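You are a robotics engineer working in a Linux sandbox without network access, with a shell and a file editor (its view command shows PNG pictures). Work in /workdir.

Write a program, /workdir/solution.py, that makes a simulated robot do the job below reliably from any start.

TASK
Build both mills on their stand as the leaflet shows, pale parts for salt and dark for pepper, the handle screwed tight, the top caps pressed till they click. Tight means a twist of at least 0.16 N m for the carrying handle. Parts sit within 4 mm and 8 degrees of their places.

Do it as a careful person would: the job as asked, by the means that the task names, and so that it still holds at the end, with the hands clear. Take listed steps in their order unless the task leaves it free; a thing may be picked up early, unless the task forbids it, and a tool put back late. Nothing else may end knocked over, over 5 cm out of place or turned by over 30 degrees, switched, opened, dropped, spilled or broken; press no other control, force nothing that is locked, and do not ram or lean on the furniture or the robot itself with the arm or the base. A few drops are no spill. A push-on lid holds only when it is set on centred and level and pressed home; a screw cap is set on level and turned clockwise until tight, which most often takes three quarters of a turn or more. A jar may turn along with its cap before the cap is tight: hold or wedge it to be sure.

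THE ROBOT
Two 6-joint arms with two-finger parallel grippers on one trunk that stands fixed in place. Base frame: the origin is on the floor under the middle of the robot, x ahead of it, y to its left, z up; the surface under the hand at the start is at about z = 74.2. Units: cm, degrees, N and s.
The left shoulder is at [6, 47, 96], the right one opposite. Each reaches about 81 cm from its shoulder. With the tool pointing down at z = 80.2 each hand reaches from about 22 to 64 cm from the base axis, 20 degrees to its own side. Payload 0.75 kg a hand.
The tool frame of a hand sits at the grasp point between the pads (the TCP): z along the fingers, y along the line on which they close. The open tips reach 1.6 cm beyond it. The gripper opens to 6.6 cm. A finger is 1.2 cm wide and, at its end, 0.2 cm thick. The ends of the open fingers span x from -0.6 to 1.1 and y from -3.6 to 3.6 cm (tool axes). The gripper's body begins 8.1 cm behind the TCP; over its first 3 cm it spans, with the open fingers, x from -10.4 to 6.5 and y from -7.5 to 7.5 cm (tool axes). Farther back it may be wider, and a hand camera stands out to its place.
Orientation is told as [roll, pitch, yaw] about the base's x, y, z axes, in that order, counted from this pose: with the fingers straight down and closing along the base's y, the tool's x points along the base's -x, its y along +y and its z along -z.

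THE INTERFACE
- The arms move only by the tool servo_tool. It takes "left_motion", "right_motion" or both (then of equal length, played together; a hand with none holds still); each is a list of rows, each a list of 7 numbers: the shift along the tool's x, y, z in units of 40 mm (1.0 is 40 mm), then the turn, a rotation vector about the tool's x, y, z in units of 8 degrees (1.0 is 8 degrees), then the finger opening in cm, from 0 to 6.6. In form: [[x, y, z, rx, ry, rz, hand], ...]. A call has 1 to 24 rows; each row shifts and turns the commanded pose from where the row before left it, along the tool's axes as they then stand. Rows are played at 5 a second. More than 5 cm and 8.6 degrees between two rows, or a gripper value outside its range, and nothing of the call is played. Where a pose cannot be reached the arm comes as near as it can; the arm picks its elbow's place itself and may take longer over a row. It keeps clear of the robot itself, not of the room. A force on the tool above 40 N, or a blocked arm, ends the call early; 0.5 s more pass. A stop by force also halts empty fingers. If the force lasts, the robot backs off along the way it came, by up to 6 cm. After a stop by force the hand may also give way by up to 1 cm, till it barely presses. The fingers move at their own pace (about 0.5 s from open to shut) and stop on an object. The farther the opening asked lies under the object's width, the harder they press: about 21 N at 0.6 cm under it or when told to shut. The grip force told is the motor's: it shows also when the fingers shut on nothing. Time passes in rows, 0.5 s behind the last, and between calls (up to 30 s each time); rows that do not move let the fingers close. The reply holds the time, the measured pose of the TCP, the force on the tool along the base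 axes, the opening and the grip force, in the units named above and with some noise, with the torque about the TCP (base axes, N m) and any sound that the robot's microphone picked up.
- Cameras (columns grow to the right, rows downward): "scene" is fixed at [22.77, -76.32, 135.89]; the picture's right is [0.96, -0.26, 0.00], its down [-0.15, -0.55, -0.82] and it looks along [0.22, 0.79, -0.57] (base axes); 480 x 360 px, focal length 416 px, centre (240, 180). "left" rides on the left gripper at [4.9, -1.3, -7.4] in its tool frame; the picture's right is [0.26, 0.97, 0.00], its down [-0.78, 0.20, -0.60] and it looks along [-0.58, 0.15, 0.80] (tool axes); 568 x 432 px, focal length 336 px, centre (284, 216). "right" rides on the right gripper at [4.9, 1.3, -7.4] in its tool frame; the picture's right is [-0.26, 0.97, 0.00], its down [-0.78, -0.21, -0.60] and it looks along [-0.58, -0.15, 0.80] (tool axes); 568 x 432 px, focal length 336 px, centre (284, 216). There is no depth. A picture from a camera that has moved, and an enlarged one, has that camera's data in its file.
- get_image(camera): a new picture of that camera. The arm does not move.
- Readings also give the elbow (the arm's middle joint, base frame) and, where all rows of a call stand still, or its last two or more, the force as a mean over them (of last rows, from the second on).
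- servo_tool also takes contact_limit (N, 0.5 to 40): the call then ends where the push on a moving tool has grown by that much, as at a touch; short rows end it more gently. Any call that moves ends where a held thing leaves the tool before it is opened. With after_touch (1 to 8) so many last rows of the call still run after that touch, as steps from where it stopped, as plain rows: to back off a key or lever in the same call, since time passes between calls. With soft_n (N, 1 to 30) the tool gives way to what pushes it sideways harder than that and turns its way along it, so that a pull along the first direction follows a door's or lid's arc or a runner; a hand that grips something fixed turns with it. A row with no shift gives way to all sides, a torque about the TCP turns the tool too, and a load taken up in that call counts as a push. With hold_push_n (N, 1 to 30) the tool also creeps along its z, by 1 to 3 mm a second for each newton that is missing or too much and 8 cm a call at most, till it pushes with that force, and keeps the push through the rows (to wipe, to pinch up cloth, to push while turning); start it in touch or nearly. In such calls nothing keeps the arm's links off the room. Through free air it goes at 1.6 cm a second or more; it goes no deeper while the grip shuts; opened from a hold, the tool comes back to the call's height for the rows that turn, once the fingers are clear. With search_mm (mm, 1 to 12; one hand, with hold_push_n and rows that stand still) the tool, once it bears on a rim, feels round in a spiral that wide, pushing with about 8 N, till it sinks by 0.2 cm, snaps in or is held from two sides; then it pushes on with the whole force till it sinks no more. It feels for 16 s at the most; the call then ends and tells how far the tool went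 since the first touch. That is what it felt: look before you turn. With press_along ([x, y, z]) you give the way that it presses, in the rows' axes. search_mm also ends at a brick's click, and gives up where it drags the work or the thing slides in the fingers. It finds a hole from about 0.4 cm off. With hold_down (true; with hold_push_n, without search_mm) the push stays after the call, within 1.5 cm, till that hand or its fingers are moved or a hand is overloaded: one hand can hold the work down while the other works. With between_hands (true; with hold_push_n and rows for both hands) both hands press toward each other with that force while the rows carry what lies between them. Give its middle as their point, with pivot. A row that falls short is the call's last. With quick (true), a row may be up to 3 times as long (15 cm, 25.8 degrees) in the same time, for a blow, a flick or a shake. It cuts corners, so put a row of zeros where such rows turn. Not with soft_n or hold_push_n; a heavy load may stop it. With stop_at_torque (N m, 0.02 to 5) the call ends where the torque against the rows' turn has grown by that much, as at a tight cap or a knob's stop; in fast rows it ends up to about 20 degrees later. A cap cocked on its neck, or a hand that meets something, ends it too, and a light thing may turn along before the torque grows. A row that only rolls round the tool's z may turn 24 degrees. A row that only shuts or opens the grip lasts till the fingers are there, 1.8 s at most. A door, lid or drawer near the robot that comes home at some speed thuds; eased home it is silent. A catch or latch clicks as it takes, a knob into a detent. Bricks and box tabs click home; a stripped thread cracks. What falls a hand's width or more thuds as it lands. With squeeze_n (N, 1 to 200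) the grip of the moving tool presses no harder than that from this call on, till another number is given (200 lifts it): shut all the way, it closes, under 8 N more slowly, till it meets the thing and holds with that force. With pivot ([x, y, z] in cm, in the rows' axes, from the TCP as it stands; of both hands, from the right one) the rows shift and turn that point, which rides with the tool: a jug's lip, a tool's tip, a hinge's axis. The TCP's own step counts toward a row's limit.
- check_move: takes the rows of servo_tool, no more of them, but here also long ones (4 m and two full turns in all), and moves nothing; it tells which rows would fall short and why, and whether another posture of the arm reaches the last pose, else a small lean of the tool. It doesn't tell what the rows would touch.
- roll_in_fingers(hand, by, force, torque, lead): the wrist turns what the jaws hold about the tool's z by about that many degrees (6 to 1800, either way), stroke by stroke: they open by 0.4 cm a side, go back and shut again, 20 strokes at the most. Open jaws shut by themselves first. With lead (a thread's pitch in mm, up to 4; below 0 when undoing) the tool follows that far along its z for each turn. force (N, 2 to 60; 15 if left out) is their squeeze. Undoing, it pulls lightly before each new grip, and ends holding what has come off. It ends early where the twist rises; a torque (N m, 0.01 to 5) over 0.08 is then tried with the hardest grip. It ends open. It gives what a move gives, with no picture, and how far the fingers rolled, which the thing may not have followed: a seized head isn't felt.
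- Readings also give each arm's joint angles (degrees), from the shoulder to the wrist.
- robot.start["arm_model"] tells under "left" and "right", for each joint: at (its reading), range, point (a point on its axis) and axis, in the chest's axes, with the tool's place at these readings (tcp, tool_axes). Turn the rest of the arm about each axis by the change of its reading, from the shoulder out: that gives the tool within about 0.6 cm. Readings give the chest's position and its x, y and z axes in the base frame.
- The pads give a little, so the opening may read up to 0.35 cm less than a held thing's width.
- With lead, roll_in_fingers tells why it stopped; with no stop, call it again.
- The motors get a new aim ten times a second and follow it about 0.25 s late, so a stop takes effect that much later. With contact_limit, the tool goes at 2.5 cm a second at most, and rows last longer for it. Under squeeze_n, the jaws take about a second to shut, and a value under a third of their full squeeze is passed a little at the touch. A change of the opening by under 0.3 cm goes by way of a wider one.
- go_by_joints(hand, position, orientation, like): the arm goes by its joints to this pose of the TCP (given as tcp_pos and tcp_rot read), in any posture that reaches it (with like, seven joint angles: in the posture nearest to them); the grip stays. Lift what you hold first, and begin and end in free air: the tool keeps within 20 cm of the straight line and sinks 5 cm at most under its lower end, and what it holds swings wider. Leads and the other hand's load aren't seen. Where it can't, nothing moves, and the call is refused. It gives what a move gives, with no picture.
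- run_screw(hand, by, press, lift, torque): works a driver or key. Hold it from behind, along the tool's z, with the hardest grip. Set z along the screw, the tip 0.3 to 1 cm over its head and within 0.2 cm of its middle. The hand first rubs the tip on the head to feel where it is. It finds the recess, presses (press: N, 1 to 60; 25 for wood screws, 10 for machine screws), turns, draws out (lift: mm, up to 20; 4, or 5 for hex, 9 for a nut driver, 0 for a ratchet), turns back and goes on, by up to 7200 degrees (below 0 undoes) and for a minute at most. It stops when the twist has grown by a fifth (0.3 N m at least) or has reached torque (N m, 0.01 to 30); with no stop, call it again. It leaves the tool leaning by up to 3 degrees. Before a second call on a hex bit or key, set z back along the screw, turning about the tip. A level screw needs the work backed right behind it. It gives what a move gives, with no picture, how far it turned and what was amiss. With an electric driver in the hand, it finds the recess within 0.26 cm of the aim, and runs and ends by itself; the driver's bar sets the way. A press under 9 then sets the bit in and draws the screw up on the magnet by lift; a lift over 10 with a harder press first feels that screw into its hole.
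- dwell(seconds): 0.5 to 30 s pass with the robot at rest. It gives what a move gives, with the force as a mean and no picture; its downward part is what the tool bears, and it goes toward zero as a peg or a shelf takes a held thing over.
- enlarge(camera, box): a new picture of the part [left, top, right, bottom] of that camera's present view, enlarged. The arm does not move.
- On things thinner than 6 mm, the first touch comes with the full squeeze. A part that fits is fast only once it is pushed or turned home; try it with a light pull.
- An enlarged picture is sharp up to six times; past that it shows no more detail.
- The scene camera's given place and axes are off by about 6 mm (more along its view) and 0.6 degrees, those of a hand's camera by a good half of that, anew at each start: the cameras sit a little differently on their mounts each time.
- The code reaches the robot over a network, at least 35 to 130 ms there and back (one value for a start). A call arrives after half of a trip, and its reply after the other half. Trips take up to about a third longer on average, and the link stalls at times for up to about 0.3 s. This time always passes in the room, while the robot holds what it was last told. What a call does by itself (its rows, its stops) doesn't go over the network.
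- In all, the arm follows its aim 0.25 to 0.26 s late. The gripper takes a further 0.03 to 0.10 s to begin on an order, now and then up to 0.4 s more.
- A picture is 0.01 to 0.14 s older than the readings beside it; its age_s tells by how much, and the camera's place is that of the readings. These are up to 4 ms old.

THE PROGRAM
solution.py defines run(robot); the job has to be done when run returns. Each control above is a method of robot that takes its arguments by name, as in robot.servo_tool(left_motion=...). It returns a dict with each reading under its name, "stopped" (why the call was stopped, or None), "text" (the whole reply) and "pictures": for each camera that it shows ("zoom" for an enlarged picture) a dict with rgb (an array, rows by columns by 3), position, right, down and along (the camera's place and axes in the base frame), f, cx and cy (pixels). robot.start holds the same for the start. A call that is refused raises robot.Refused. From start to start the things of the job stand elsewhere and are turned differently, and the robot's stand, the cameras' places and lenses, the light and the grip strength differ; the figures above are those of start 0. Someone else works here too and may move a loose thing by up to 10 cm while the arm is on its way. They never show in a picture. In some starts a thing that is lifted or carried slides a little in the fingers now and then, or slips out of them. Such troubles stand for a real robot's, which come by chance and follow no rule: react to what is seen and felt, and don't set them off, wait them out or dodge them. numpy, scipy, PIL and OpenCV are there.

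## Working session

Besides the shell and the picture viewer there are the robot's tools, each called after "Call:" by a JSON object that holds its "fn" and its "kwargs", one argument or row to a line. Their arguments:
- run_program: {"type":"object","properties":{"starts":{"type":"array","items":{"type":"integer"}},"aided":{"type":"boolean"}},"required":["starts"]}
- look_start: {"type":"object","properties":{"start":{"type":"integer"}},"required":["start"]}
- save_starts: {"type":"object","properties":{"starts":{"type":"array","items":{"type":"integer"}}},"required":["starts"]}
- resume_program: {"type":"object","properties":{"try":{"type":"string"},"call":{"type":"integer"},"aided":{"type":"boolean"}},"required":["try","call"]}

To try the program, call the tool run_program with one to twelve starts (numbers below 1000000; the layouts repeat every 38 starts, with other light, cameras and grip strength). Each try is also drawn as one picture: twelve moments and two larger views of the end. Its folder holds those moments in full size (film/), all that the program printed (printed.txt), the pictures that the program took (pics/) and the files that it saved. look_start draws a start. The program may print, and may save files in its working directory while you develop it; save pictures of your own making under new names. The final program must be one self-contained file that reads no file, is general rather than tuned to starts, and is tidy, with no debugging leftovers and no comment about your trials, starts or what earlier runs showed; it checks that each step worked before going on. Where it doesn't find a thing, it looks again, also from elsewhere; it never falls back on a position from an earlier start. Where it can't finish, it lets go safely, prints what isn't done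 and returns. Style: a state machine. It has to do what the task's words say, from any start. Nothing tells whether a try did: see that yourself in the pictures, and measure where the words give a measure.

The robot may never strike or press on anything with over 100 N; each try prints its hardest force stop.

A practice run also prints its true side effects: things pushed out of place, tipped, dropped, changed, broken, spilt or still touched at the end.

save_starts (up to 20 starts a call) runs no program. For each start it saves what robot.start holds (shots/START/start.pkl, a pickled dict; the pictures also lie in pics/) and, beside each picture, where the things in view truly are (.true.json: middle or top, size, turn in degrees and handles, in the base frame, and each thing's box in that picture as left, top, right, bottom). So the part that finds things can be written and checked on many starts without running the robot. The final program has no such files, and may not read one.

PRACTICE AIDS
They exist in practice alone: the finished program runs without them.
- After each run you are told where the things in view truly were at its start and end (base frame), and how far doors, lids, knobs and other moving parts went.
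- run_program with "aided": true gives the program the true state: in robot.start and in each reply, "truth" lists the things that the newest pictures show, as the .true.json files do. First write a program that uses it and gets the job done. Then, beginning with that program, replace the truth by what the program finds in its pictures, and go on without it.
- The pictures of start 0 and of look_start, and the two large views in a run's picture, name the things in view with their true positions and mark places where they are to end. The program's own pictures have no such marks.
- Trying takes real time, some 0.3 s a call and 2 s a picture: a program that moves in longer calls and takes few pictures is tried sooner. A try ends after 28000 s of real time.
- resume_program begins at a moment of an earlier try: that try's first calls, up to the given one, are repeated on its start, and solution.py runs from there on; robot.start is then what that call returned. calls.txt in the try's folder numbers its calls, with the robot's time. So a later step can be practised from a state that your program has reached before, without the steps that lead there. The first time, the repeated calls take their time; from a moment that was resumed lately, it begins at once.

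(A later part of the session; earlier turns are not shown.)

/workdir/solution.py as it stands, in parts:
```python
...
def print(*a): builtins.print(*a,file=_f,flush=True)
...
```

```bash
cd /workdir && ls && wc -l src/*.py *.py && cat src/a_base.py src/b_shapes.py
```

```text
build.py
dev.py
lib0.py
mont.py
pics
runs
shots
solution.py
src
start0
t1.py
t2.py
t3.py
t4.py
t5.py
tmp
   65 src/a_base.py
  153 src/b_shapes.py
  229 src/c_vision.py
   75 src/d_kin.py
    5 build.py
   51 dev.py
   27 lib0.py
   14 mont.py
   66 solution.py
   17 t1.py
   42 t2.py
   14 t3.py
   21 t4.py
   43 t5.py
  822 total
import cv2
import numpy as np
from scipy.optimize import linear_sum_assignment
from scipy.spatial.transform import Rotation

UP = np.array([0.0, 0.0, 1.0])
TABLE = 74.15

norm = np.linalg.norm


def unit(v):
    return v / np.maximum(norm(v, axis=-1, keepdims=True), 1e-9)


def turn(rotvec):
    return cv2.Rodrigues(np.asarray(rotvec, float))[0]


def rotvec(R):
    return Rotation.from_matrix(R).as_rotvec()


def turn_z(degrees):
    return turn(UP * np.radians(degrees))


def swing(a, b):
    """The shortest rotation vector that takes direction a to direction b."""
    axis = np.cross(a, b)
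    return unit(axis) * np.arctan2(norm(axis), a @ b)


class Pose:
    """A rigid placement: rotation matrix R and origin p."""

    def __init__(self, p=(0, 0, 0), R=None):
        self.p = np.array(p, float)
        self.R = np.eye(3) if R is None else np.array(R, float)

    def __matmul__(self, other):
        return Pose(self.p + self.R @ other.p, self.R @ other.R)

    def inv(self):
        return Pose(-self.R.T @ self.p, self.R.T)

    def out(self, points):
        return np.asarray(points, float) @ self.R.T + self.p

    def into(self, points):
        return (np.asarray(points, float) - self.p) @ self.R

    def moved(self, step):
        """Shifted by step[:3] and turned about its origin by step[3:], in outer axes."""
        return Pose(self.p + step[:3], turn(step[3:]) @ self.R if len(step) > 3 else self.R)

    def minus(self, other):
        return np.r_[self.p - other.p, rotvec(self.R @ other.R.T)]

    def towards(self, other, share):
        return self.moved(other.minus(self) * share)

    @property
    def axis(self):
        return self.R[:, 2]


# --------------------------------------------------------------------------------------
# Shapes of the kit's parts, in cm
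# --------------------------------------------------------------------------------------

class Lathe:
    """A turned surface. Its profile (radius, height, is it a sharp edge) has the solid on its left."""

    def __init__(self, profile, at=(0, 0, 0), opaque=True):
        profile = np.array(profile, float)
        self.r, self.z, self.sharp = profile[:, 0], profile[:, 1], profile[:, 2] > 0
        self.at, self.opaque = np.array(at, float), opaque
        self.normal = unit(np.c_[np.diff(self.z), -np.diff(self.r)])

    def edges(self, eye, step):
        """Points and tangents of the creases and outlines that face the eye."""
        eye = eye - self.at
        far, bearing = np.hypot(eye[0], eye[1]), np.arctan2(eye[1], eye[0])
        points, tangents = [], []
        for i, (r, z) in enumerate(zip(self.r, self.z)):
            if r < 0.05:
                continue
            count = int(np.clip(2 * np.pi * r / step, 10, 72))
            a = (np.arange(count) + 0.5) * 2 * np.pi / count
            sides = self.normal[max(i - 1, 0):i + 1]
            facing = sides[:, :1] * (far * np.cos(a) - r) + sides[:, 1:] * (eye[2] - z) > 0
            keep = facing.any(0) & (self.sharp[i] | ~facing.all(0))
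            if not self.opaque and self.sharp[i]:
                keep[:] = True
            a = a[keep] + bearing
            points.append(np.c_[r * np.cos(a), r * np.sin(a), np.full(len(a), z)])
            tangents.append(np.c_[-np.sin(a), np.cos(a), np.zeros(len(a))])
        for i, (nr, nz) in enumerate(self.normal):
            cosine = (self.r[i] - nz * (eye[2] - self.z[i]) / nr) / far if nr > 0.05 else 2
            if abs(cosine) >= 1:
                continue
            dr, dz = self.r[i + 1] - self.r[i], self.z[i + 1] - self.z[i]
            count = int(np.clip(round(np.hypot(dr, dz) / step), 0, 40))
            t = (np.arange(count) + 0.5) / max(count, 1)
            for a in (bearing + np.arccos(cosine), bearing - np.arccos(cosine)):
                r = self.r[i] + dr * t
                points.append(np.c_[r * np.cos(a), r * np.sin(a), self.z[i] + dz * t])
                tangents.append(np.tile([dr * np.cos(a), dr * np.sin(a), dz], (count, 1)))
        return np.vstack(points) + self.at, np.vstack(tangents)

    def hides(self, points, eye):
        if not self.opaque:
            return np.zeros(len(points), bool)
        p, d = points - self.at, unit(eye - points)
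        reach = norm(eye - points, axis=1)[:, None]
        r0, z0 = self.r[:-1] - 0.02 * self.normal[:, 0], self.z[:-1] - 0.02 * self.normal[:, 1]
        dr, dz = np.diff(self.r), np.diff(self.z)
        dz = np.where(np.abs(dz) < 1e-3, 1e-3, dz)
        slope = dr / dz
        r_here, r_rate = r0 + slope * (p[:, 2:] - z0), slope * d[:, 2:]
        a = (d[:, :2] ** 2).sum(1)[:, None] - r_rate ** 2 + 1e-12
        b = (d[:, :2] * p[:, :2]).sum(1)[:, None] - r_here * r_rate
        c = (p[:, :2] ** 2).sum(1)[:, None] - r_here ** 2
        root = b * b - a * c
        hit = np.zeros(root.shape, bool)
        for sign in (-1, 1):
            t = (-b + sign * np.sqrt(np.maximum(root, 0))) / a
            share = (p[:, 2:] + t * d[:, 2:] - z0) / dz
            hit |= (root > 0) & (t > 0.12) & (t < reach) & (share > 0) & (share < 1)
        return hit.any(1)


class Block:
    """A box with round pockets (x, y, radius) in its top."""

    def __init__(self, low, high, pockets=()):
        self.low, self.high, self.pockets = np.array(low, float), np.array(high, float), pockets

    def edges(self, eye, step):
        points, tangents = [np.zeros((0, 3))], [np.zeros((0, 3))]
        ends = np.array([self.low, self.high])
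        facing = np.array([eye < self.low, eye > self.high])
        for k in range(3):
            i, j = (k + 1) % 3, (k + 2) % 3
            count = int(min((self.high[k] - self.low[k]) / step, 40))
            for a, b in np.ndindex(2, 2):
                on_floor = (i == 2 and a == 0) or (j == 2 and b == 0)
                if count and (facing[a, i] or facing[b, j]) and not on_floor:
                    line = np.empty((count, 3))
                    line[:, i], line[:, j] = ends[a, i], ends[b, j]
                    line[:, k] = np.linspace(self.low[k], self.high[k], count + 2)[1:-1]
                    points.append(line)
                    tangents.append(np.tile(np.eye(3)[k], (count, 1)))
        return np.vstack(points), np.vstack(tangents)

    def hides(self, points, eye):
        d = eye - points + 1e-9
        t0, t1 = (self.low + 0.04 - points) / d, (self.high - 0.04 - points) / d
        enter, leave = np.minimum(t0, t1).max(1), np.maximum(t0, t1).min(1)
        hit = (enter < leave) & (leave > 0) & (enter < 1) & (self.high[2] - self.low[2] > 0.1)
        at_top = points + d * (self.high[2] - points[:, 2:]) / d[:, 2:]
        for x, y, radius in self.pockets:
            hit &= np.hypot(at_top[:, 0] - x, at_top[:, 1] - y) > radius + 0.02
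        return hit


class Shape:
    """What a thing looks like (pieces) and the room it takes (cylinders: radius, from, to)."""

    def __init__(self, pieces, bulk):
        self.pieces, self.bulk = pieces, bulk
        self.radius, self.height = max(b[0] for b in bulk), max(b[2] for b in bulk)

    def edges(self, eye, step):
        found = [piece.edges(eye, step) for piece in self.pieces]
        return np.vstack([f[0] for f in found]), np.vstack([f[1] for f in found])

    def hides(self, points, eye):
        return np.any([piece.hides(points, eye) for piece in self.pieces], axis=0)


def turned(profile, bulk, opaque=True):
    return Shape([Lathe(profile, opaque=opaque)], bulk)


def pocketed(length, width, top, floor, pockets):
    return [Block((-length / 2, -width / 2, 0), (length / 2, width / 2, top), pockets)] + [
        Lathe([(r + 1, top, 0), (r, top, 1), (r, floor, 1), (0, floor, 0)], (x, y, 0), False) for x, y, r in pockets]


STAND_TOP, SEAT_FLOOR, SEAT_X, SEAT_Y = 2.2, 1.5, 7.5, 0.85
RACK_TOP, RACK_FLOOR, RACK_PITCH = 1.8, 0.6, 6.0

SHAPES = {
    "foot": turned([(0, 0, 0), (2.5, 0, 0), (2.6, 0.15, 0), (2.6, 1.8, 1), (2.42, 1.8, 1), (2.3, 1.68, 1), (2.3, 0.4, 0),
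                    (1.6, 0.4, 0), (1.6, 1.3, 1), (1.48, 1.3, 0), (1.4, 1.2, 1), (1.4, 0.4, 0), (0, 0.4, 0)], [(2.6, 0, 1.8)]),
    "spindle": turned([(0, 0, 0), (1.3, 0, 0), (1.3, 1.0, 0), (0.78, 2.4, 1), (0.3, 2.4, 0), (0.3, 13.45, 0),
                       (0.18, 13.6, 0), (0, 13.6, 0)], [(1.3, 0, 2.4), (0.3, 2.4, 13.6)]),
    "spring": turned([(0.55, 0, 0), (0.68, 0, 0), (0.68, 1.96, 1), (0.55, 1.96, 1), (0.55, 0, 0)], [(0.7, 0, 2.0)]),
    "ring": turned([(1.75, 0, 0), (2.2, 0, 0), (2.2, 2.65, 1), (2.05, 2.8, 0), (1.75, 2.8, 1), (1.75, 0, 0)],
                   [(2.2, 0, 2.8)]),
    "barrel": turned([(2.35, 0, 1), (2.6, 0, 1), (2.6, 7.0, 1), (2.35, 7.0, 1), (2.35, 0, 0)], [(2.6, 0, 7.0)], False),
    "collar": turned([(0.4, 0, 0), (2.2, 0, 0), (2.2, 0.6, 0), (2.6, 0.6, 0), (2.6, 1.58, 1), (0.4, 1.6, 1), (0.4, 0, 0)],
                     [(2.6, 0, 1.6)]),
    "head": turned([(0.4, 0, 0), (2.3, 0, 0), (2.6, 0.5, 0), (2.7, 1.2, 0), (2.7, 1.9, 0), (2.4, 2.7, 0), (1.8, 3.2, 0),
                    (0.4, 3.2, 1), (0.4, 0, 0)], [(2.7, 0, 3.2)]),
    "cap": turned([(0, 0, 0), (0.85, 0, 0), (0.85, 1.3, 1), (0.5, 1.7, 1), (0, 1.7, 0)], [(0.85, 0, 1.7)]),
    "handle": turned([(0, 0, 0), (1.4, 0, 0), (1.4, 1.5, 1), (1.1, 1.8, 1), (0.45, 1.8, 0), (0.45, 13.5, 0), (1.1, 13.5, 0),
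                      (1.5, 13.9, 0), (1.5, 16.1, 1), (1.1, 16.5, 0), (0, 16.5, 0)],
                     [(1.4, 0, 1.8), (0.45, 1.8, 13.5), (1.5, 13.5, 16.5)]),
    "stand": Shape(pocketed(22.4, 9.5, STAND_TOP, SEAT_FLOOR, [(x, SEAT_Y, 2.73) for x in (-SEAT_X, SEAT_X)])
                   + [Block((x - 3.05, -4.25, STAND_TOP), (x + 3.05, -2.45, STAND_TOP + 0.03)) for x in (-SEAT_X, SEAT_X)]
                   + [Lathe([(0.4, STAND_TOP, 0), (0.4, 3.8, 0), (0.28, 4.0, 1), (0, 4.0, 0)], at=(0, SEAT_Y, 0))],
                   [(12.2, 0, 4.0)]),
    "rack": Shape(pocketed(17.0, 4.4, RACK_TOP, RACK_FLOOR, [(k * RACK_PITCH, 0, 1.45) for k in (-1, 0, 1)]),
                  [(8.8, 0, RACK_TOP)]),
}
```

```bash
cd /workdir && cat src/c_vision.py src/d_kin.py dev.py build.py
```

```text
# --------------------------------------------------------------------------------------
# Fitting shapes and cameras to the edges in pictures
# --------------------------------------------------------------------------------------

class Frame:
    """A pose to be estimated, with the information (inverse covariance) held about it beforehand."""

    def __init__(self, pose, info=None):
        self.pose, self.info = pose, info


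def trust(xy, z, tilt, yaw):
    """Information matrix from deviations in cm and degrees, along the base axes."""
    return np.diag(1 / np.r_[xy, xy, z, np.radians([tilt, tilt, yaw])] ** 2)


class Thing(Frame):
    def __init__(self, kind, pose, info=None):
        super().__init__(pose, info)
        self.kind, self.shape = kind, SHAPES[kind]

    @property
    def middle(self):
        return self.pose.out(UP * self.shape.height / 2)

    @property
    def top(self):
        return self.pose.out(UP * self.shape.height)


class Picture:
    """An image taken by a camera that sits at `mount` on the frame `carrier`."""

    def __init__(self, data, carrier, mount=Pose()):
        self.rgb, self.f = np.asarray(data["rgb"], np.uint8), float(data["f"])
        self.centre = np.array([data["cx"], data["cy"]]) - 0.5
        self.carrier, self.mount = carrier, mount
        self.size = np.array(self.rgb.shape[1::-1])
        self.blind = np.zeros(self.rgb.shape[:2], np.uint8)
        self.tone = cv2.GaussianBlur(np.log(self.rgb.astype(np.float32) + 30), (0, 0), 0.8)
        self.ridges = {}

    @property
    def pose(self):
        return self.carrier.pose @ self.mount

    def project(self, points):
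        q = self.pose.into(points)
        return self.centre + self.f * q[..., :2] / np.maximum(q[..., 2:], 0.1), q[..., 2]

    def ray(self, pixels):
        q = (np.asarray(pixels, float) - self.centre) / self.f
        return unit(np.concatenate([q, np.ones(q.shape[:-1] + (1,))], -1) @ self.pose.R.T)

    def shows(self, points, margin=3):
        uv, depth = self.project(points)
        inside = (depth > 1) & (uv > margin).all(-1) & (uv < self.size - 1 - margin).all(-1)
        ij = np.clip(np.round(uv), 0, self.size - 1).astype(int)
        return inside & (self.blind[ij[..., 1], ij[..., 0]] == 0)

    def sample(self, image, uv):
        uv = np.asarray(uv, np.float32)
        return cv2.remap(image, uv[..., 0], uv[..., 1], cv2.INTER_LINEAR, borderMode=cv2.BORDER_REPLICATE)

    def ridge_maps(self, blur):
        """For eight directions, how much more edge there is at each pixel than round about."""
        if blur not in self.ridges:
            gx, gy = (cv2.Sobel(self.tone, cv2.CV_32F, *order, scale=1 / 8) for order in ((1, 0), (0, 1)))
            xx, xy, yy = (gx * gx).mean(2), (gx * gy).mean(2), (gy * gy).mean(2)
            strength, angle = np.sqrt(xx + yy), 0.5 * np.arctan2(2 * xy, xx - yy)
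            grid = np.dstack(np.meshgrid(np.arange(self.size[0]), np.arange(self.size[1])))
            across = np.dstack([np.cos(angle), np.sin(angle)])
            crest = np.maximum(self.sample(strength, grid + across), self.sample(strength, grid - across)) <= strength
            strength = crest * (self.blind == 0) * strength ** 2 / (strength ** 2 + EDGE ** 2)
            maps = []
            for k in range(8):
                lines = (strength * np.cos(angle - k * np.pi / 8) ** 16).astype(np.float32)
                near = np.minimum(cv2.GaussianBlur(lines, (0, 0), blur) * 2.5 * blur, 1)
                maps.append(near - cv2.blur(near, (int(6 * blur) * 2 + 1,) * 2))
            self.ridges[blur] = np.array(maps)
        return self.ridges[blur]


EDGE = 0.016


class Outline:
    """The edges of one thing that a picture should show."""

    def __init__(self, picture, thing, others=(), spacing=5.0):
        self.picture, self.thing = picture, thing
        eye = picture.pose.p
        step = max(spacing * norm(thing.middle - eye) / picture.f, 0.06)
        local, tangents = thing.shape.edges(thing.pose.into(eye), step)
        seen = ~thing.shape.hides(local, thing.pose.into(eye))
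        self.possible = seen.sum()
        points = thing.pose.out(local)
        seen &= picture.shows(points) & (points[:, 2] > TABLE - 1)
        for other in others:
            if other is not thing and seen.any() and in_line(eye, thing, other):
                seen[seen] = ~other.shape.hides(other.pose.into(points[seen]), other.pose.into(eye))
        self.points, tangents = points[seen], unit(tangents[seen]) @ thing.pose.R.T
        self.uv, self.depth = picture.project(self.points)
        self.along = unit(picture.project(self.points + 0.01 * tangents)[0] - self.uv)
        self.across = self.along[:, ::-1] * [1, -1]

    def __len__(self):
        return len(self.points)

    def peaks(self, reach):
        """Offsets (pixels) and weights of the picture's edges across each point."""
        t = np.arange(-reach - 2, reach + 3)
        line = self.uv[:, None] + t[None, :, None] * self.across[:, None]
        tone = sum(self.picture.sample(self.picture.tone, line + k * self.along[:, None]) for k in (-1.5, 0, 1.5)) / 3
        slope = np.sqrt(((tone[:, 2:] - tone[:, :-2]) ** 2).mean(2)) / 2
        left, mid, right = slope[:, :-2], slope[:, 1:-1], slope[:, 2:]
        weight = np.where((mid > left) & (mid >= right), mid ** 2 / (mid ** 2 + EDGE ** 2), 0)
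        weight *= self.picture.sample(self.picture.blind, line[:, 2:-2]) == 0
        offset = t[2:-2] + np.clip(0.5 * (right - left) / np.maximum(2 * mid - left - right, 1e-9), -0.5, 0.5)
        return offset, weight * (0.5 + 0.5 * mid / (mid.max(1, keepdims=True) + 1e-9))

    def pull(self):
        """How far each point goes across its edge (pixels) per cm that it moves."""
        pose = self.picture.pose
        q = pose.into(self.points)
        slope = np.c_[self.across, -(self.across * q[:, :2]).sum(1) / q[:, 2]] * self.picture.f / q[:, 2:]
        return slope @ pose.R.T

    def support(self):
        """The share of the points that lie on an edge of the picture."""
        if not len(self):
            return 0.0
        offset, weight = self.peaks(4)
        slack = np.hypot(0.9, 0.025 * self.picture.f / self.depth)[:, None]
        return float((weight * np.exp(-0.5 * (offset / slack) ** 2)).max(1).mean())


def in_line(eye, thing, other):
    a, b = thing.middle - eye, other.middle - eye
    size_a, size_b = (np.hypot(t.shape.radius, t.shape.height / 2) for t in (thing, other))
    if norm(a) < size_a or norm(b) < size_b:
        return True
    return norm(swing(unit(a), unit(b))) < np.arcsin(size_a / norm(a)) + np.arcsin(size_b / norm(b))


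def shift_scores(picture, uv, across, reach, blur, weights=None):
    """The edge evidence for the points when all are shifted alike, by up to `reach` pixels."""
    maps = picture.ridge_maps(blur)
    bins = np.round(np.arctan2(across[:, 1], across[:, 0]) * 8 / np.pi).astype(int) % 8
    weights = np.ones(len(uv)) if weights is None else weights
    scores = np.zeros((2 * reach + 1, 2 * reach + 1), np.float32)
    width, height = picture.size
    for (u, v), k, w in zip(np.round(uv).astype(int).tolist(), bins, weights):
        u0, u1, v0, v1 = max(u - reach, 0), min(u + reach + 1, width), max(v - reach, 0), min(v + reach + 1, height)
        if u0 < u1 and v0 < v1:
            scores[v0 - v + reach:v1 - v + reach, u0 - u + reach:u1 - u + reach] += w * maps[k, v0:v1, u0:u1]
    return scores / max(weights.sum(), 1e-9)


def adjust(pictures, things, blurs=(4, 2, 1), others=()):
    """Move every frame that has `info` till the things' outlines lie on the pictures' edges.

    Returns the frames' joint covariance as a function of two frames."""
    frames = [f for f in dict.fromkeys([p.carrier for p in pictures] + list(things)) if f.info is not None]
    slot = {f: slice(6 * i, 6 * i + 6) for i, f in enumerate(frames)}
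    before = {f: getattr(f, "expected", f.pose) for f in frames}
    prior = np.zeros((6 * len(frames),) * 2)
    for f in frames:
        prior[slot[f], slot[f]] = f.info
    normal = prior
    for blur in blurs:
        rows = []
        for picture in pictures:
            for thing in things:
                outline = Outline(picture, thing, list(things) + list(others))
                if len(outline) < 4:
                    continue
                pull, jacobian, columns = outline.pull(), [], []
                for frame, sign in ((thing, 1), (picture.carrier, -1)):
                    if frame in slot:
                        jacobian.append(sign * np.c_[pull, np.cross(outline.points - frame.pose.p, pull)])
                        columns += range(slot[frame].start, slot[frame].stop)
                if columns:
                    slack = np.hypot(0.6, 0.015 * picture.f / outline.depth)[:, None]
                    rows.append((np.hstack(jacobian), np.array(columns), slack,
                                 *outline.peaks(int(min(3 * blur * slack.max() + 2, 60)))))
        gone = np.concatenate([f.pose.minus(before[f]) for f in frames])
        step = np.zeros(len(gone))
        for width in blur * np.geomspace(1.2, 0.7, 6):
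            normal, right = prior.copy(), -prior @ gone
            for jacobian, columns, slack, offset, weight in rows:
                near = weight * np.exp(-0.5 * ((offset - (jacobian @ step[columns])[:, None]) / (width * 1.5 * slack)) ** 2)
                total = near.sum(1)
                aim = (near * offset).sum(1) / (total + 1e-12)
                w = total / (total + 0.25) / (slack[:, 0] ** 2 * max(width, 1) * (1 + len(total) / 25))
                normal[np.ix_(columns, columns)] += jacobian.T @ (jacobian * w[:, None])
                right[columns] += jacobian.T @ (w * aim)
            step = np.linalg.solve(normal, right)
        for f in frames:
            f.pose = f.pose.moved(step[slot[f]])
    covariance = np.linalg.inv(normal)
    return lambda a, b: covariance[slot[a], slot[b]] if a in slot and b in slot else np.zeros((6, 6))


def aim_camera(picture, things, degrees, others=()):
    """Turn the picture's carrier about the lens to where the things' outlines fit best."""
    outlines = [o for o in (Outline(picture, t, list(things) + list(others), 7.0) for t in things) if len(o) > 5]
    if not outlines:
        return 0.0
    uv, across = np.vstack([o.uv for o in outlines]), np.vstack([o.across for o in outlines])
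    points = np.vstack([o.points for o in outlines])
    reach, lens = int(np.radians(degrees) * picture.f * 1.2), picture.pose
    rays = lens.into(points)
    best = (-1.0, np.zeros(3))
    for _ in range(2):
        base = best[1]
        for roll in np.radians(np.linspace(-degrees, degrees, 2 * int(degrees / 1.5 + 1) + 1)):
            q = rays @ turn(base * [1, 1, 0] + [0, 0, roll])
            scores = shift_scores(picture, picture.centre + picture.f * q[:, :2] / q[:, 2:], across, reach, 2.0)
            v, u = np.unravel_index(scores.argmax(), scores.shape)
            if scores[v, u] > best[0]:
                mid = uv.mean(0) - picture.centre
                spin = swing(unit(np.r_[mid + [u - reach, v - reach], picture.f]), unit(np.r_[mid, picture.f]))
                best = (scores[v, u], rotvec(turn(base * [1, 1, 0] + [0, 0, roll]) @ turn(spin)))
        reach = reach // 3
    picture.carrier.pose = Pose(lens.p, lens.R @ turn(best[1])) @ picture.mount.inv()
    return best[0]


# --------------------------------------------------------------------------------------
# The arm's kinematics
# --------------------------------------------------------------------------------------

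DOWNWARD = np.diag([-1.0, 1.0, -1.0])


def turn_y(angle):
    c, s = np.cos(angle), np.sin(angle)
    return np.array([[c, 0, s], [0, 1, 0], [-s, 0, c]])


def leaning(heading, lean):
    """Tool axes with the jaws level and the fingers pointing `lean` degrees up from down, towards `heading`."""
    return turn_z(heading) @ turn_y(-np.radians(lean)) @ DOWNWARD


def wrapped(angle):
    return (angle + np.pi) % (2 * np.pi) - np.pi


class Kinematics:
    """Waist, shoulder, elbow and a ball wrist; angles in radians, signed alike for both arms."""

    def __init__(self, model, chest):
        points, self.sign = np.array(model["point"]), np.sign(model["axis"][0][2])
        self.shoulder = points[1] + chest
        self.upper, self.fore = norm(points[3] - points[1]), norm(points[5] - points[3])
        self.hand = norm(model["tcp"] - points[5])
        self.crank = np.arccos((points[3] - points[1])[2] / self.upper) - np.radians(model["at"][1])
        self.low, self.high = np.sort([self.angles(r) for r in np.array(model["range"]).T], axis=0)

    def angles(self, reading):
        return np.radians(np.delete(reading, 2)) * [self.sign, 1, 1, self.sign, 1, self.sign]

    def chain(self, q):
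        """The tool's pose, and a point and the axis of each joint."""
        waist = turn(UP * q[0])
        elbow = self.shoulder + self.upper * waist @ turn_y(q[1] + self.crank)[:, 2]
        fore = waist @ turn_y(q[1] + q[2]) @ turn(UP * q[3])
        wrist = elbow + self.fore * fore[:, 2]
        R = fore @ turn_y(q[4]) @ turn(UP * q[5])
        points = np.array([self.shoulder, self.shoulder, elbow, wrist, wrist, wrist])
        axes = np.array([UP, waist[:, 1], waist[:, 1], fore[:, 2], fore[:, 1], R[:, 2]])
        return Pose(wrist + self.hand * R[:, 2], R), points, axes

    def pose(self, q):
        return self.chain(q)[0]

    def jacobian(self, q):
        tool, points, axes = self.chain(q)
        return np.c_[np.cross(axes, tool.p - points), axes].T

    def slack(self, pose):
        """How much farther the wrist could reach, in cm."""
        return self.upper + self.fore - norm(pose.p - self.hand * pose.axis - self.shoulder)

    def solve(self, pose, near=None):
        """The joint angles for a pose, with the forearm rolled as in `near`; None if out of reach."""
        to_wrist = pose.p - self.hand * pose.axis - self.shoulder
        far = norm(to_wrist)
        if not 12 < far < self.upper + self.fore:
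            return None
        bend = np.arccos((far ** 2 - self.upper ** 2 - self.fore ** 2) / (2 * self.upper * self.fore))
        rise = np.arccos(to_wrist[2] / far) - np.arcsin(self.fore * np.sin(bend) / far)
        q = np.array([np.arctan2(to_wrist[1], to_wrist[0]), rise - self.crank, bend + self.crank, 0, 0, 0])
        W = (turn(UP * q[0]) @ turn_y(q[1] + q[2])).T @ pose.R
        q[3], q[4] = np.arctan2(W[1, 2], W[0, 2]), np.arccos(np.clip(W[2, 2], -1, 1))
        if abs(wrapped(q[3] - (0 if near is None else near[3]))) > np.pi / 2:
            q[3], q[4] = wrapped(q[3] + np.pi), -q[4]
        rest = (turn(UP * q[3]) @ turn_y(q[4])).T @ W
        q[5] = np.arctan2(rest[1, 0], rest[0, 0])
        return q if (q > self.low).all() and (q < self.high).all() else None
import pickle, numpy as np, cv2, json
from scipy.spatial.transform import Rotation as Rot
from PIL import Image
def camR(p): return np.array([p['right'],p['down'],p['along']]).T
def proj(p,X,R=None,C=None):
    R=camR(p) if R is None else R; C=p['position'] if C is None else C
    Q=(np.asarray(X,float)-C)@R
    return np.stack([p['cx']+p['f']*Q[...,0]/Q[...,2],p['cy']+p['f']*Q[...,1]/Q[...,2]],-1),Q[...,2]
def circ(c,r,z,n=48):
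    a=np.linspace(0,2*np.pi,n,endpoint=False); return np.stack([c[0]+r*np.cos(a),c[1]+r*np.sin(a),z+0*a],1)
def tile(ims,out,cols):
    h=max(i.shape[0] for i in ims); w=max(i.shape[1] for i in ims); rows=(len(ims)+cols-1)//cols
    M=np.zeros((h*rows,w*cols,3),np.uint8)
    for k,i in enumerate(ims):
        if i.ndim==2: i=np.dstack([i]*3)
        M[(k//cols)*h:(k//cols)*h+i.shape[0],(k%cols)*w:(k%cols)*w+i.shape[1]]=i
    Image.fromarray(M).save(out)
def loadpic(path):
    p=json.load(open(path.replace('.png','.json')))
    p={k:(np.array(v) if isinstance(v,list) else v) for k,v in p.items()}
    p['rgb']=np.array(Image.open(path).convert('RGB')); return p
import build
open('/workdir/tmp/S.py','w').write(build.source())
import sys; sys.path.insert(0,'/workdir/tmp')
import S
from S import *
np.set_printoptions(precision=2,suppress=True,linewidth=160)
def truth_things(T):
    out=[]
    for t in T:
        k=t['name'].split()[-1]; c=t['centre']; h=SHAPES[k].height
        z=c[2]-h/2
        if abs(z-TABLE)<0.11 and t['foot_top_z'][0]>74.05: z=TABLE
        th=Thing(k,Pose([c[0],c[1],z],turn_z(t['yaw']))); th.name=t['name']; th.tilt=t['tilt']; out.append(th)
    return out
def cam_pose(p):
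    u,_,v=np.linalg.svd(camR(p)); return Pose(p['position'],u@v)
def draw(pic,things,scale=1,others=(),flip=False,col=(255,0,0),spacing=5.0):
    im=cv2.resize(pic.rgb,None,fx=scale,fy=scale,interpolation=cv2.INTER_CUBIC)
    b=cv2.resize(pic.blind,None,fx=scale,fy=scale,interpolation=cv2.INTER_NEAREST)>0
    im[b,2]=np.minimum(im[b,2].astype(int)+50,255)
    for t in things:
        o=Outline(pic,t,list(things)+list(others),spacing)
        for u in o.uv: cv2.circle(im,tuple(int(v) for v in np.round(((u+0.5)*scale-0.5)*8)),6,col,-1,cv2.LINE_AA,3)
    return np.ascontiguousarray(im[::-1,::-1]) if flip else im
def finger_mask(rgb):
    m=(rgb.max(2)<48).astype(np.uint8); m=cv2.morphologyEx(m,cv2.MORPH_OPEN,np.ones((9,9),np.uint8))
    n,l=cv2.connectedComponents(m); keep=[k for k in set(l[-1])|set(l[:,0])|set(l[:,-1]) if k]
    return cv2.dilate(np.isin(l,keep).astype(np.uint8),np.ones((9,9),np.uint8))
R0=np.diag([-1.,1,-1])
def tcp_of(r,s): return Pose(r[s+'_tcp_pos'],Rot.from_euler('xyz',r[s+'_tcp_rot'],degrees=True).as_matrix()@R0)
import glob,sys
def source(extra=(),upto='z'):
    return ''.join(open(f).read() for f in sorted(glob.glob('/workdir/src/*.py')) if f.split('/')[-1][0]<=upto)+''.join('\n\n'+open(f).read() for f in extra)
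if __name__=='__main__':
    open('/workdir/solution.py','w').write(source(sys.argv[1:]))
```

View /workdir/start0/pics/000_scene.png

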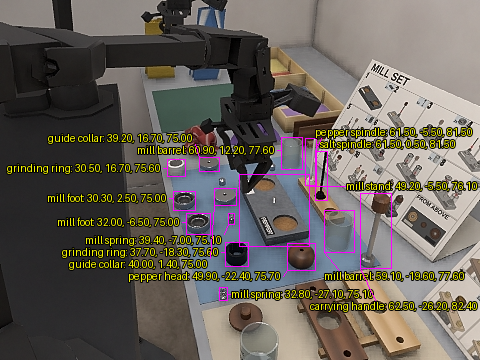

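```bash
cd /workdir && cat solution.py t5.py && ls runs runs/008_start0 && cat runs/008_start0/calls.txt | head -20 && python3 -c "
import pickle
s=pickle.load(open('shots/0/start.pkl','rb'))
print(s.keys()); print(s['arm_model']); print(s['text'])
"
```

```text
import numpy as np, os, pickle, time
from scipy.spatial.transform import Rotation as Rot
R0=np.diag([-1.,1,-1])
def rpy2R(r): return Rot.from_euler('xyz',r,degrees=True).as_matrix()@R0
def R2rpy(R): return Rot.from_matrix(R@R0).as_euler('xyz',degrees=True)
class Arm:
    def __init__(s,robot,side):
        s.robot=robot; s.side=side; s.r=robot.start
        s.p,s.R=s.meas(); s.w=6.6
    def meas(s): return np.array(s.r[s.side+'_tcp_pos']),rpy2R(s.r[s.side+'_tcp_rot'])
    def rows(s,p,R,w,step=3.0,n=None):
        rv=Rot.from_matrix(s.R.T@R).as_rotvec()
        if n is None: n=max(1,int(np.ceil(max(np.linalg.norm(p-s.p)/step,np.degrees(np.linalg.norm(rv))/7.5))))
        out=[];Rc=s.R.copy()
        for i in range(n):
            d=Rc.T@(p-s.p)/n
            out.append([*(d/4),*(np.degrees(rv)/n/8),w]); Rc=Rc@Rot.from_rotvec(rv/n).as_matrix()
        return [[float(v) for v in r] for r in out]
    def go(s,p=None,rpy=None,w=None,step=3.0,n=None,**k):
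        p=s.p if p is None else np.array(p,float); R=s.R if rpy is None else rpy2R(rpy); w=s.w if w is None else w
        rows=s.rows(p,R,w,step,n)
        for i in range(0,len(rows),24):
            s.r=s.robot.servo_tool(**{s.side+'_motion':rows[i:i+24]},**k)
        s.p,s.R,s.w=p,R,w
        m,Rm=s.meas()
        print(s.side,'t',s.r['t'],'cmd',np.round(p,2),'err',np.round(m-p,2),'rot',np.round(Rot.from_matrix(Rm@R.T).as_rotvec(degrees=True),1),'F',s.r[s.side+'_ft_force'],'w',s.r[s.side+'_width'],s.r['stopped'])
        return s.r
import builtins
_f=open('out.txt','w')
def print(*a): builtins.print(*a,file=_f,flush=True)
LOG=[];FR=[];FI=[]
def lean_rpy(az,th,roll=0):
    return R2rpy(Rot.from_euler('z',az,degrees=True).as_matrix()@rpy2R([0,-th,0])@Rot.from_euler('z',roll,degrees=True).as_matrix())
def proj(p,X):
    Q=(np.asarray(X,float)-p['position'])@np.array([p['right'],p['down'],p['along']]).T
    return np.array([p['cx']+p['f']*Q[0]/Q[2],p['cy']+p['f']*Q[1]/Q[2]]),Q[2]
def zoom(robot,cam,p,X,size):
    u,d=proj(p,X); h=max(size*p['f']/d,p['rgb'].shape[0]/6)/2; w=h*p['rgb'].shape[1]/p['rgb'].shape[0]
    u=np.clip(u,[w,h],[p['rgb'].shape[1]-w,p['rgb'].shape[0]-h])
    return robot.enlarge(camera=cam,box=[float(v) for v in (u[0]-w,u[1]-h,u[0]+w,u[1]+h)])
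def run(robot):
    L=Arm(robot,'left'); A=Arm(robot,'right'); sc=robot.start['pictures']['scene']
    L.go([25,38,108],lean_rpy(-20,0))
    def shot():
        r=robot.dwell(seconds=0.5); m,R=A.meas()
        LOG.append((r,zoom(robot,'scene',sc,m-R[:,2]*7,26)['pictures']['zoom']))
    for yaw in range(-90,181,30):
        A.go([42,-12,92],[0,0,yaw]); shot()
    A.go([42,-12,94],[0,0,45])
    for az,th in ((0,75),(75,55)):
        A.go([48,-12,98],lean_rpy(az,th))
        for roll in (-90,-45,0,45,90):
            A.go([48,-12,98],lean_rpy(az,th,roll)); shot()
        A.go([48,-12,98],lean_rpy(az,th))
    for arm,sg in ((A,1),(L,-1)):
        arm.go([44,-sg*22,108],lean_rpy(sg*20,45))
        for w in (6.6,5.2,4,3,1.6,0.6):
            arm.go(w=w,n=4); r=robot.dwell(seconds=0.5); FI.append((arm.side,r,robot.get_image(camera=arm.side)['pictures'][arm.side]))
        arm.go(w=6.6,n=3); arm.go([25,-sg*38,108],lean_rpy(sg*20,0))
    rng=np.random.default_rng(0)
    for base,az,th in (([48,-12,95],40,30),([52,-3,98],45,40),([34,-20,88],60,25)):
        A.go([A.p[0],A.p[1],100]);A.go([base[0],base[1],100],lean_rpy(az,th)); A.go(base)
        for k in range(30):
            r=A.go(np.array(base)+rng.normal(size=3)*(1.2 if k<15 else 0.4),n=2); FR.append((A.p.copy(),A.R.copy(),r))
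            if k%5==0: r=A.go(); FR.append((A.p.copy(),A.R.copy(),r))
    pickle.dump((LOG,FI,FR),open('log.pkl','wb'))
from dev import *
LOG,FI,FR=pickle.load(open('runs/008_start0/log.pkl','rb'))
st=pickle.load(open('shots/0/start.pkl','rb'))
K=Kinematics(st['arm_model']['right'],np.array(st['chest position']))
print(K.upper,K.fore,K.hand,np.degrees(K.crank),K.shoulder)
for r,_ in LOG[:20:4]:
    q=K.angles(r['right_joint angles']); T=tcp_of(r,'right'); print(K.pose(q).minus(T),np.degrees(K.solve(T,q)-q))
prev=None;D=[]
for p,R,r in FR:
    qr=K.angles(r['right_joint angles']); T=tcp_of(r,'right'); qc=K.solve(Pose(p,R),qr); q=K.solve(T,qr)
    if prev is not None: D.append((np.degrees(qc-prev[1]),np.degrees(q-prev[1]),np.degrees(qc-q),np.degrees(qc-prev[0])))
    prev=(qc,q)
D=np.array(D)
W=330;im=np.full((2*W,3*W,3),255,np.uint8)
for j in range(6):
    o=np.array([(j%3+.5)*W,(j//3+.5)*W]); 
    for k in np.arange(-3,3.1,1): cv2.line(im,(int(o[0]+k*50),int(o[1]-150)),(int(o[0]+k*50),int(o[1]+150)),(220,220,220) if k else (0,0,0))
    for k in np.arange(-1,1.1,.25): cv2.line(im,(int(o[0]-150),int(o[1]+k*150)),(int(o[0]+150),int(o[1]+k*150)),(220,220,220) if k else (0,0,0))
    for i,d in enumerate(D):
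        cv2.circle(im,(int(o[0]+np.clip(d[0,j],-3.1,3.1)*50),int(o[1]-d[2,j]*150)),2,[(255,0,0),(0,160,0),(0,0,255)][(i+1)//36] if abs(d[3]).max()>1e-3 else (0,0,0),-1)
Image.fromarray(im).save('tmp/m2.png')
# carving
T=truth_things(json.load(open('shots/0/pics/000_scene.true.json'))['things'])
fr=Frame(cam_pose(st['pictures']['scene']),trust(.8,.8,.6,.6)); fr.expected=fr.pose
pic=Picture(st['pictures']['scene'],fr); aim_camera(pic,T,2); adjust([pic],T,(3,2,1)); print(fr.pose.minus(fr.expected))
g=0.2; xs,ys,zs=np.arange(-12,8,g),np.arange(-9,9,g),np.arange(-22,3,g)
V=np.stack(np.meshgrid(xs,ys,zs,indexing='ij'),-1).reshape(-1,3); cnt=np.zeros(len(V),int)
dq=np.radians([-0.82,0.06,-0.07,2.38,0.05,-2.86])
for r,z in LOG:
    q=K.angles(r['right_joint angles']); tool=K.pose(q+dq)@K.pose(q).inv()@tcp_of(r,'right')
    p=Picture(z,fr); m=cv2.dilate(((p.rgb.max(2)<95)&(np.ptp(p.rgb,axis=2)<16)).astype(np.uint8),np.ones((3,3),np.uint8))
    m=cv2.morphologyEx(m,cv2.MORPH_CLOSE,np.ones((5,5),np.uint8))
    uv,_=p.project(tool.out(V)); ij=np.round(uv).astype(int); ok=(ij>=0).all(1)&(ij<p.size).all(1)
    cnt[ok]+=m[ij[ok,1],ij[ok,0]]==0
occ=(cnt<=1).reshape(len(xs),len(ys),len(zs)); np.save('tmp/occ.npy',occ)
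def show(a,hx,vx):
    im=cv2.resize((255-np.clip(a*4+60*(a>0),0,230)).astype(np.uint8).T,None,fx=6,fy=6,interpolation=0); im=np.dstack([im]*3).copy()
    for k in range(-22,12):
        c=(255,0,0) if k%5==0 else (150,200,255)
        x=int((k-hx[0])/g*6+3); y=int((k-vx[0])/g*6+3)
        for j in range(-22,12): cv2.circle(im,(x,int((j-vx[0])/g*6+3)),1+(k%5==0 or j%5==0)+(k==0 or j==0),(255,0,0) if k%5==0 or j%5==0 else (0,120,255),-1)
    return im
tile([show(occ.sum(1),xs,zs),show(occ.sum(0),ys,zs),show(occ[:,:,zs>-12].sum(2),xs,ys)],'tmp/m.png',3)
runs:
002_start1
004_start0
005_start0
006_start0
006_start4
007_start0
008_start0

runs/008_start0:
calls.txt
film
film.png
log.pkl
out.txt
pics
printed.txt
solution.py
1 2.4 s servo_tool
2 5.5 s servo_tool
3 6.6 s dwell
4 6.6 s enlarge
5 8.0 s servo_tool
6 9.0 s dwell
7 9.1 s enlarge
8 10.5 s servo_tool
9 11.5 s dwell
10 11.5 s enlarge
11 12.9 s servo_tool
12 13.9 s dwell
13 14.0 s enlarge
14 15.3 s servo_tool
15 16.4 s dwell
16 16.4 s enlarge
17 17.8 s servo_tool
18 18.8 s dwell
19 18.9 s enlarge
20 20.2 s servo_tool
dict_keys(['stopped', 'text', 't', 'left_tcp_pos', 'left_tcp_rot', 'left_ft_force', 'left_ft_torque', 'left_width', 'left_grasp_force', 'left_joint angles', 'left_elbow', 'right_tcp_pos', 'right_tcp_rot', 'right_ft_force', 'right_ft_torque', 'right_width', 'right_grasp_force', 'right_joint angles', 'right_elbow', 'chest position', 'chest axes', 'pictures', 'arm_model'])
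{'left': {'at': [51.0, 12.14, 0.0, 75.13, 0.06, 93.33, 50.94], 'range': [[-175.0, 175.0], [-104.0, 70.0], [0.0, 0.0], [2.0, 178.0], [-175.0, 175.0], [-105.0, 126.0], [-175.0, 175.0]], 'point': [[6.0, 47.0, -4.8], [6.0, 47.0, 0.0], [6.0, 47.0, 0.0], [13.63, 37.57, 28.08], [26.21, 22.05, 29.03], [32.49, 14.29, 29.5], [32.41, 14.36, 19.03]], 'axis': [[0.0, 0.0, -1.0], [0.7771, 0.6293, 0.0], [0.0, 0.0, 0.0], [0.7771, 0.6293, 0.0], [-0.6286, 0.7763, -0.0476], [0.7772, 0.6293, -0.0011], [0.0075, -0.0075, 0.9999]], 'slides': [False, False, False, False, False, False, False], 'tcp': [32.35, 14.44, 9.53], 'tool_axes': [[-1.0, 0.0002, 0.0067], [0.0003, 1.0, 0.0075], [-0.0067, 0.0075, -0.9999]]}, 'right': {'at': [36.98, 9.03, 0.0, 93.48, -0.09, 78.22, 36.82], 'range': [[-175.0, 175.0], [-104.0, 70.0], [0.0, 0.0], [2.0, 178.0], [-175.0, 175.0], [-105.0, 126.0], [-175.0, 175.0]], 'point': [[6.0, -47.0, -4.81], [6.0, -47.0, 0.0], [6.0, -47.0, 0.0], [14.46, -40.63, 28.69], [30.06, -28.88, 24.36], [37.86, -23.01, 22.19], [37.76, -23.11, 11.72]], 'axis': [[0.0, 0.0, 1.0], [-0.6015, 0.7989, 0.0], [0.0, 0.0, 0.0], [-0.6015, 0.7989, 0.0], [0.7799, 0.5872, -0.2166], [-0.6017, 0.7987, -0.0015], [-0.0092, -0.0088, -0.9999]], 'slides': [False, False, False, False, False, False, False], 'tcp': [37.68, -23.19, 2.22], 'tool_axes': [[-1.0, -0.0022, 0.0084], [-0.0022, 1.0, -0.0088], [-0.0084, -0.0088, -0.9999]]}}
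t: 0.0
left_tcp_pos: [32.35, 14.45, 105.51]
left_tcp_rot: [0.4, 0.4, 0.0]
left_ft_force: [0.2, 0.7, -0.4]
left_ft_torque: [0.05, 0.01, -0.01]
left_width: 6.58
left_grasp_force: 0.1
left_joint angles: [51.0, 12.1, 0.0, 75.1, 0.1, 93.3, 50.9]
left_elbow: [13.87, 37.56, 124.13]
right_tcp_pos: [37.67, -23.21, 98.22]
right_tcp_rot: [-0.5, 0.5, 0.1]
right_ft_force: [-0.6, 0.5, -0.5]
right_ft_torque: [0.04, 0.0, 0.01]
right_width: 6.58
right_grasp_force: 0.0
right_joint angles: [37.0, 9.0, 0.0, 93.5, -0.1, 78.2, 36.8]
right_elbow: [14.48, -40.34, 124.73]
chest position: [-0.01, 0.0, 96.0]
chest axes: [[1.0, 0.0, 0.0], [0.0, 1.0, 0.0], [0.0, 0.0, 1.0]]
```

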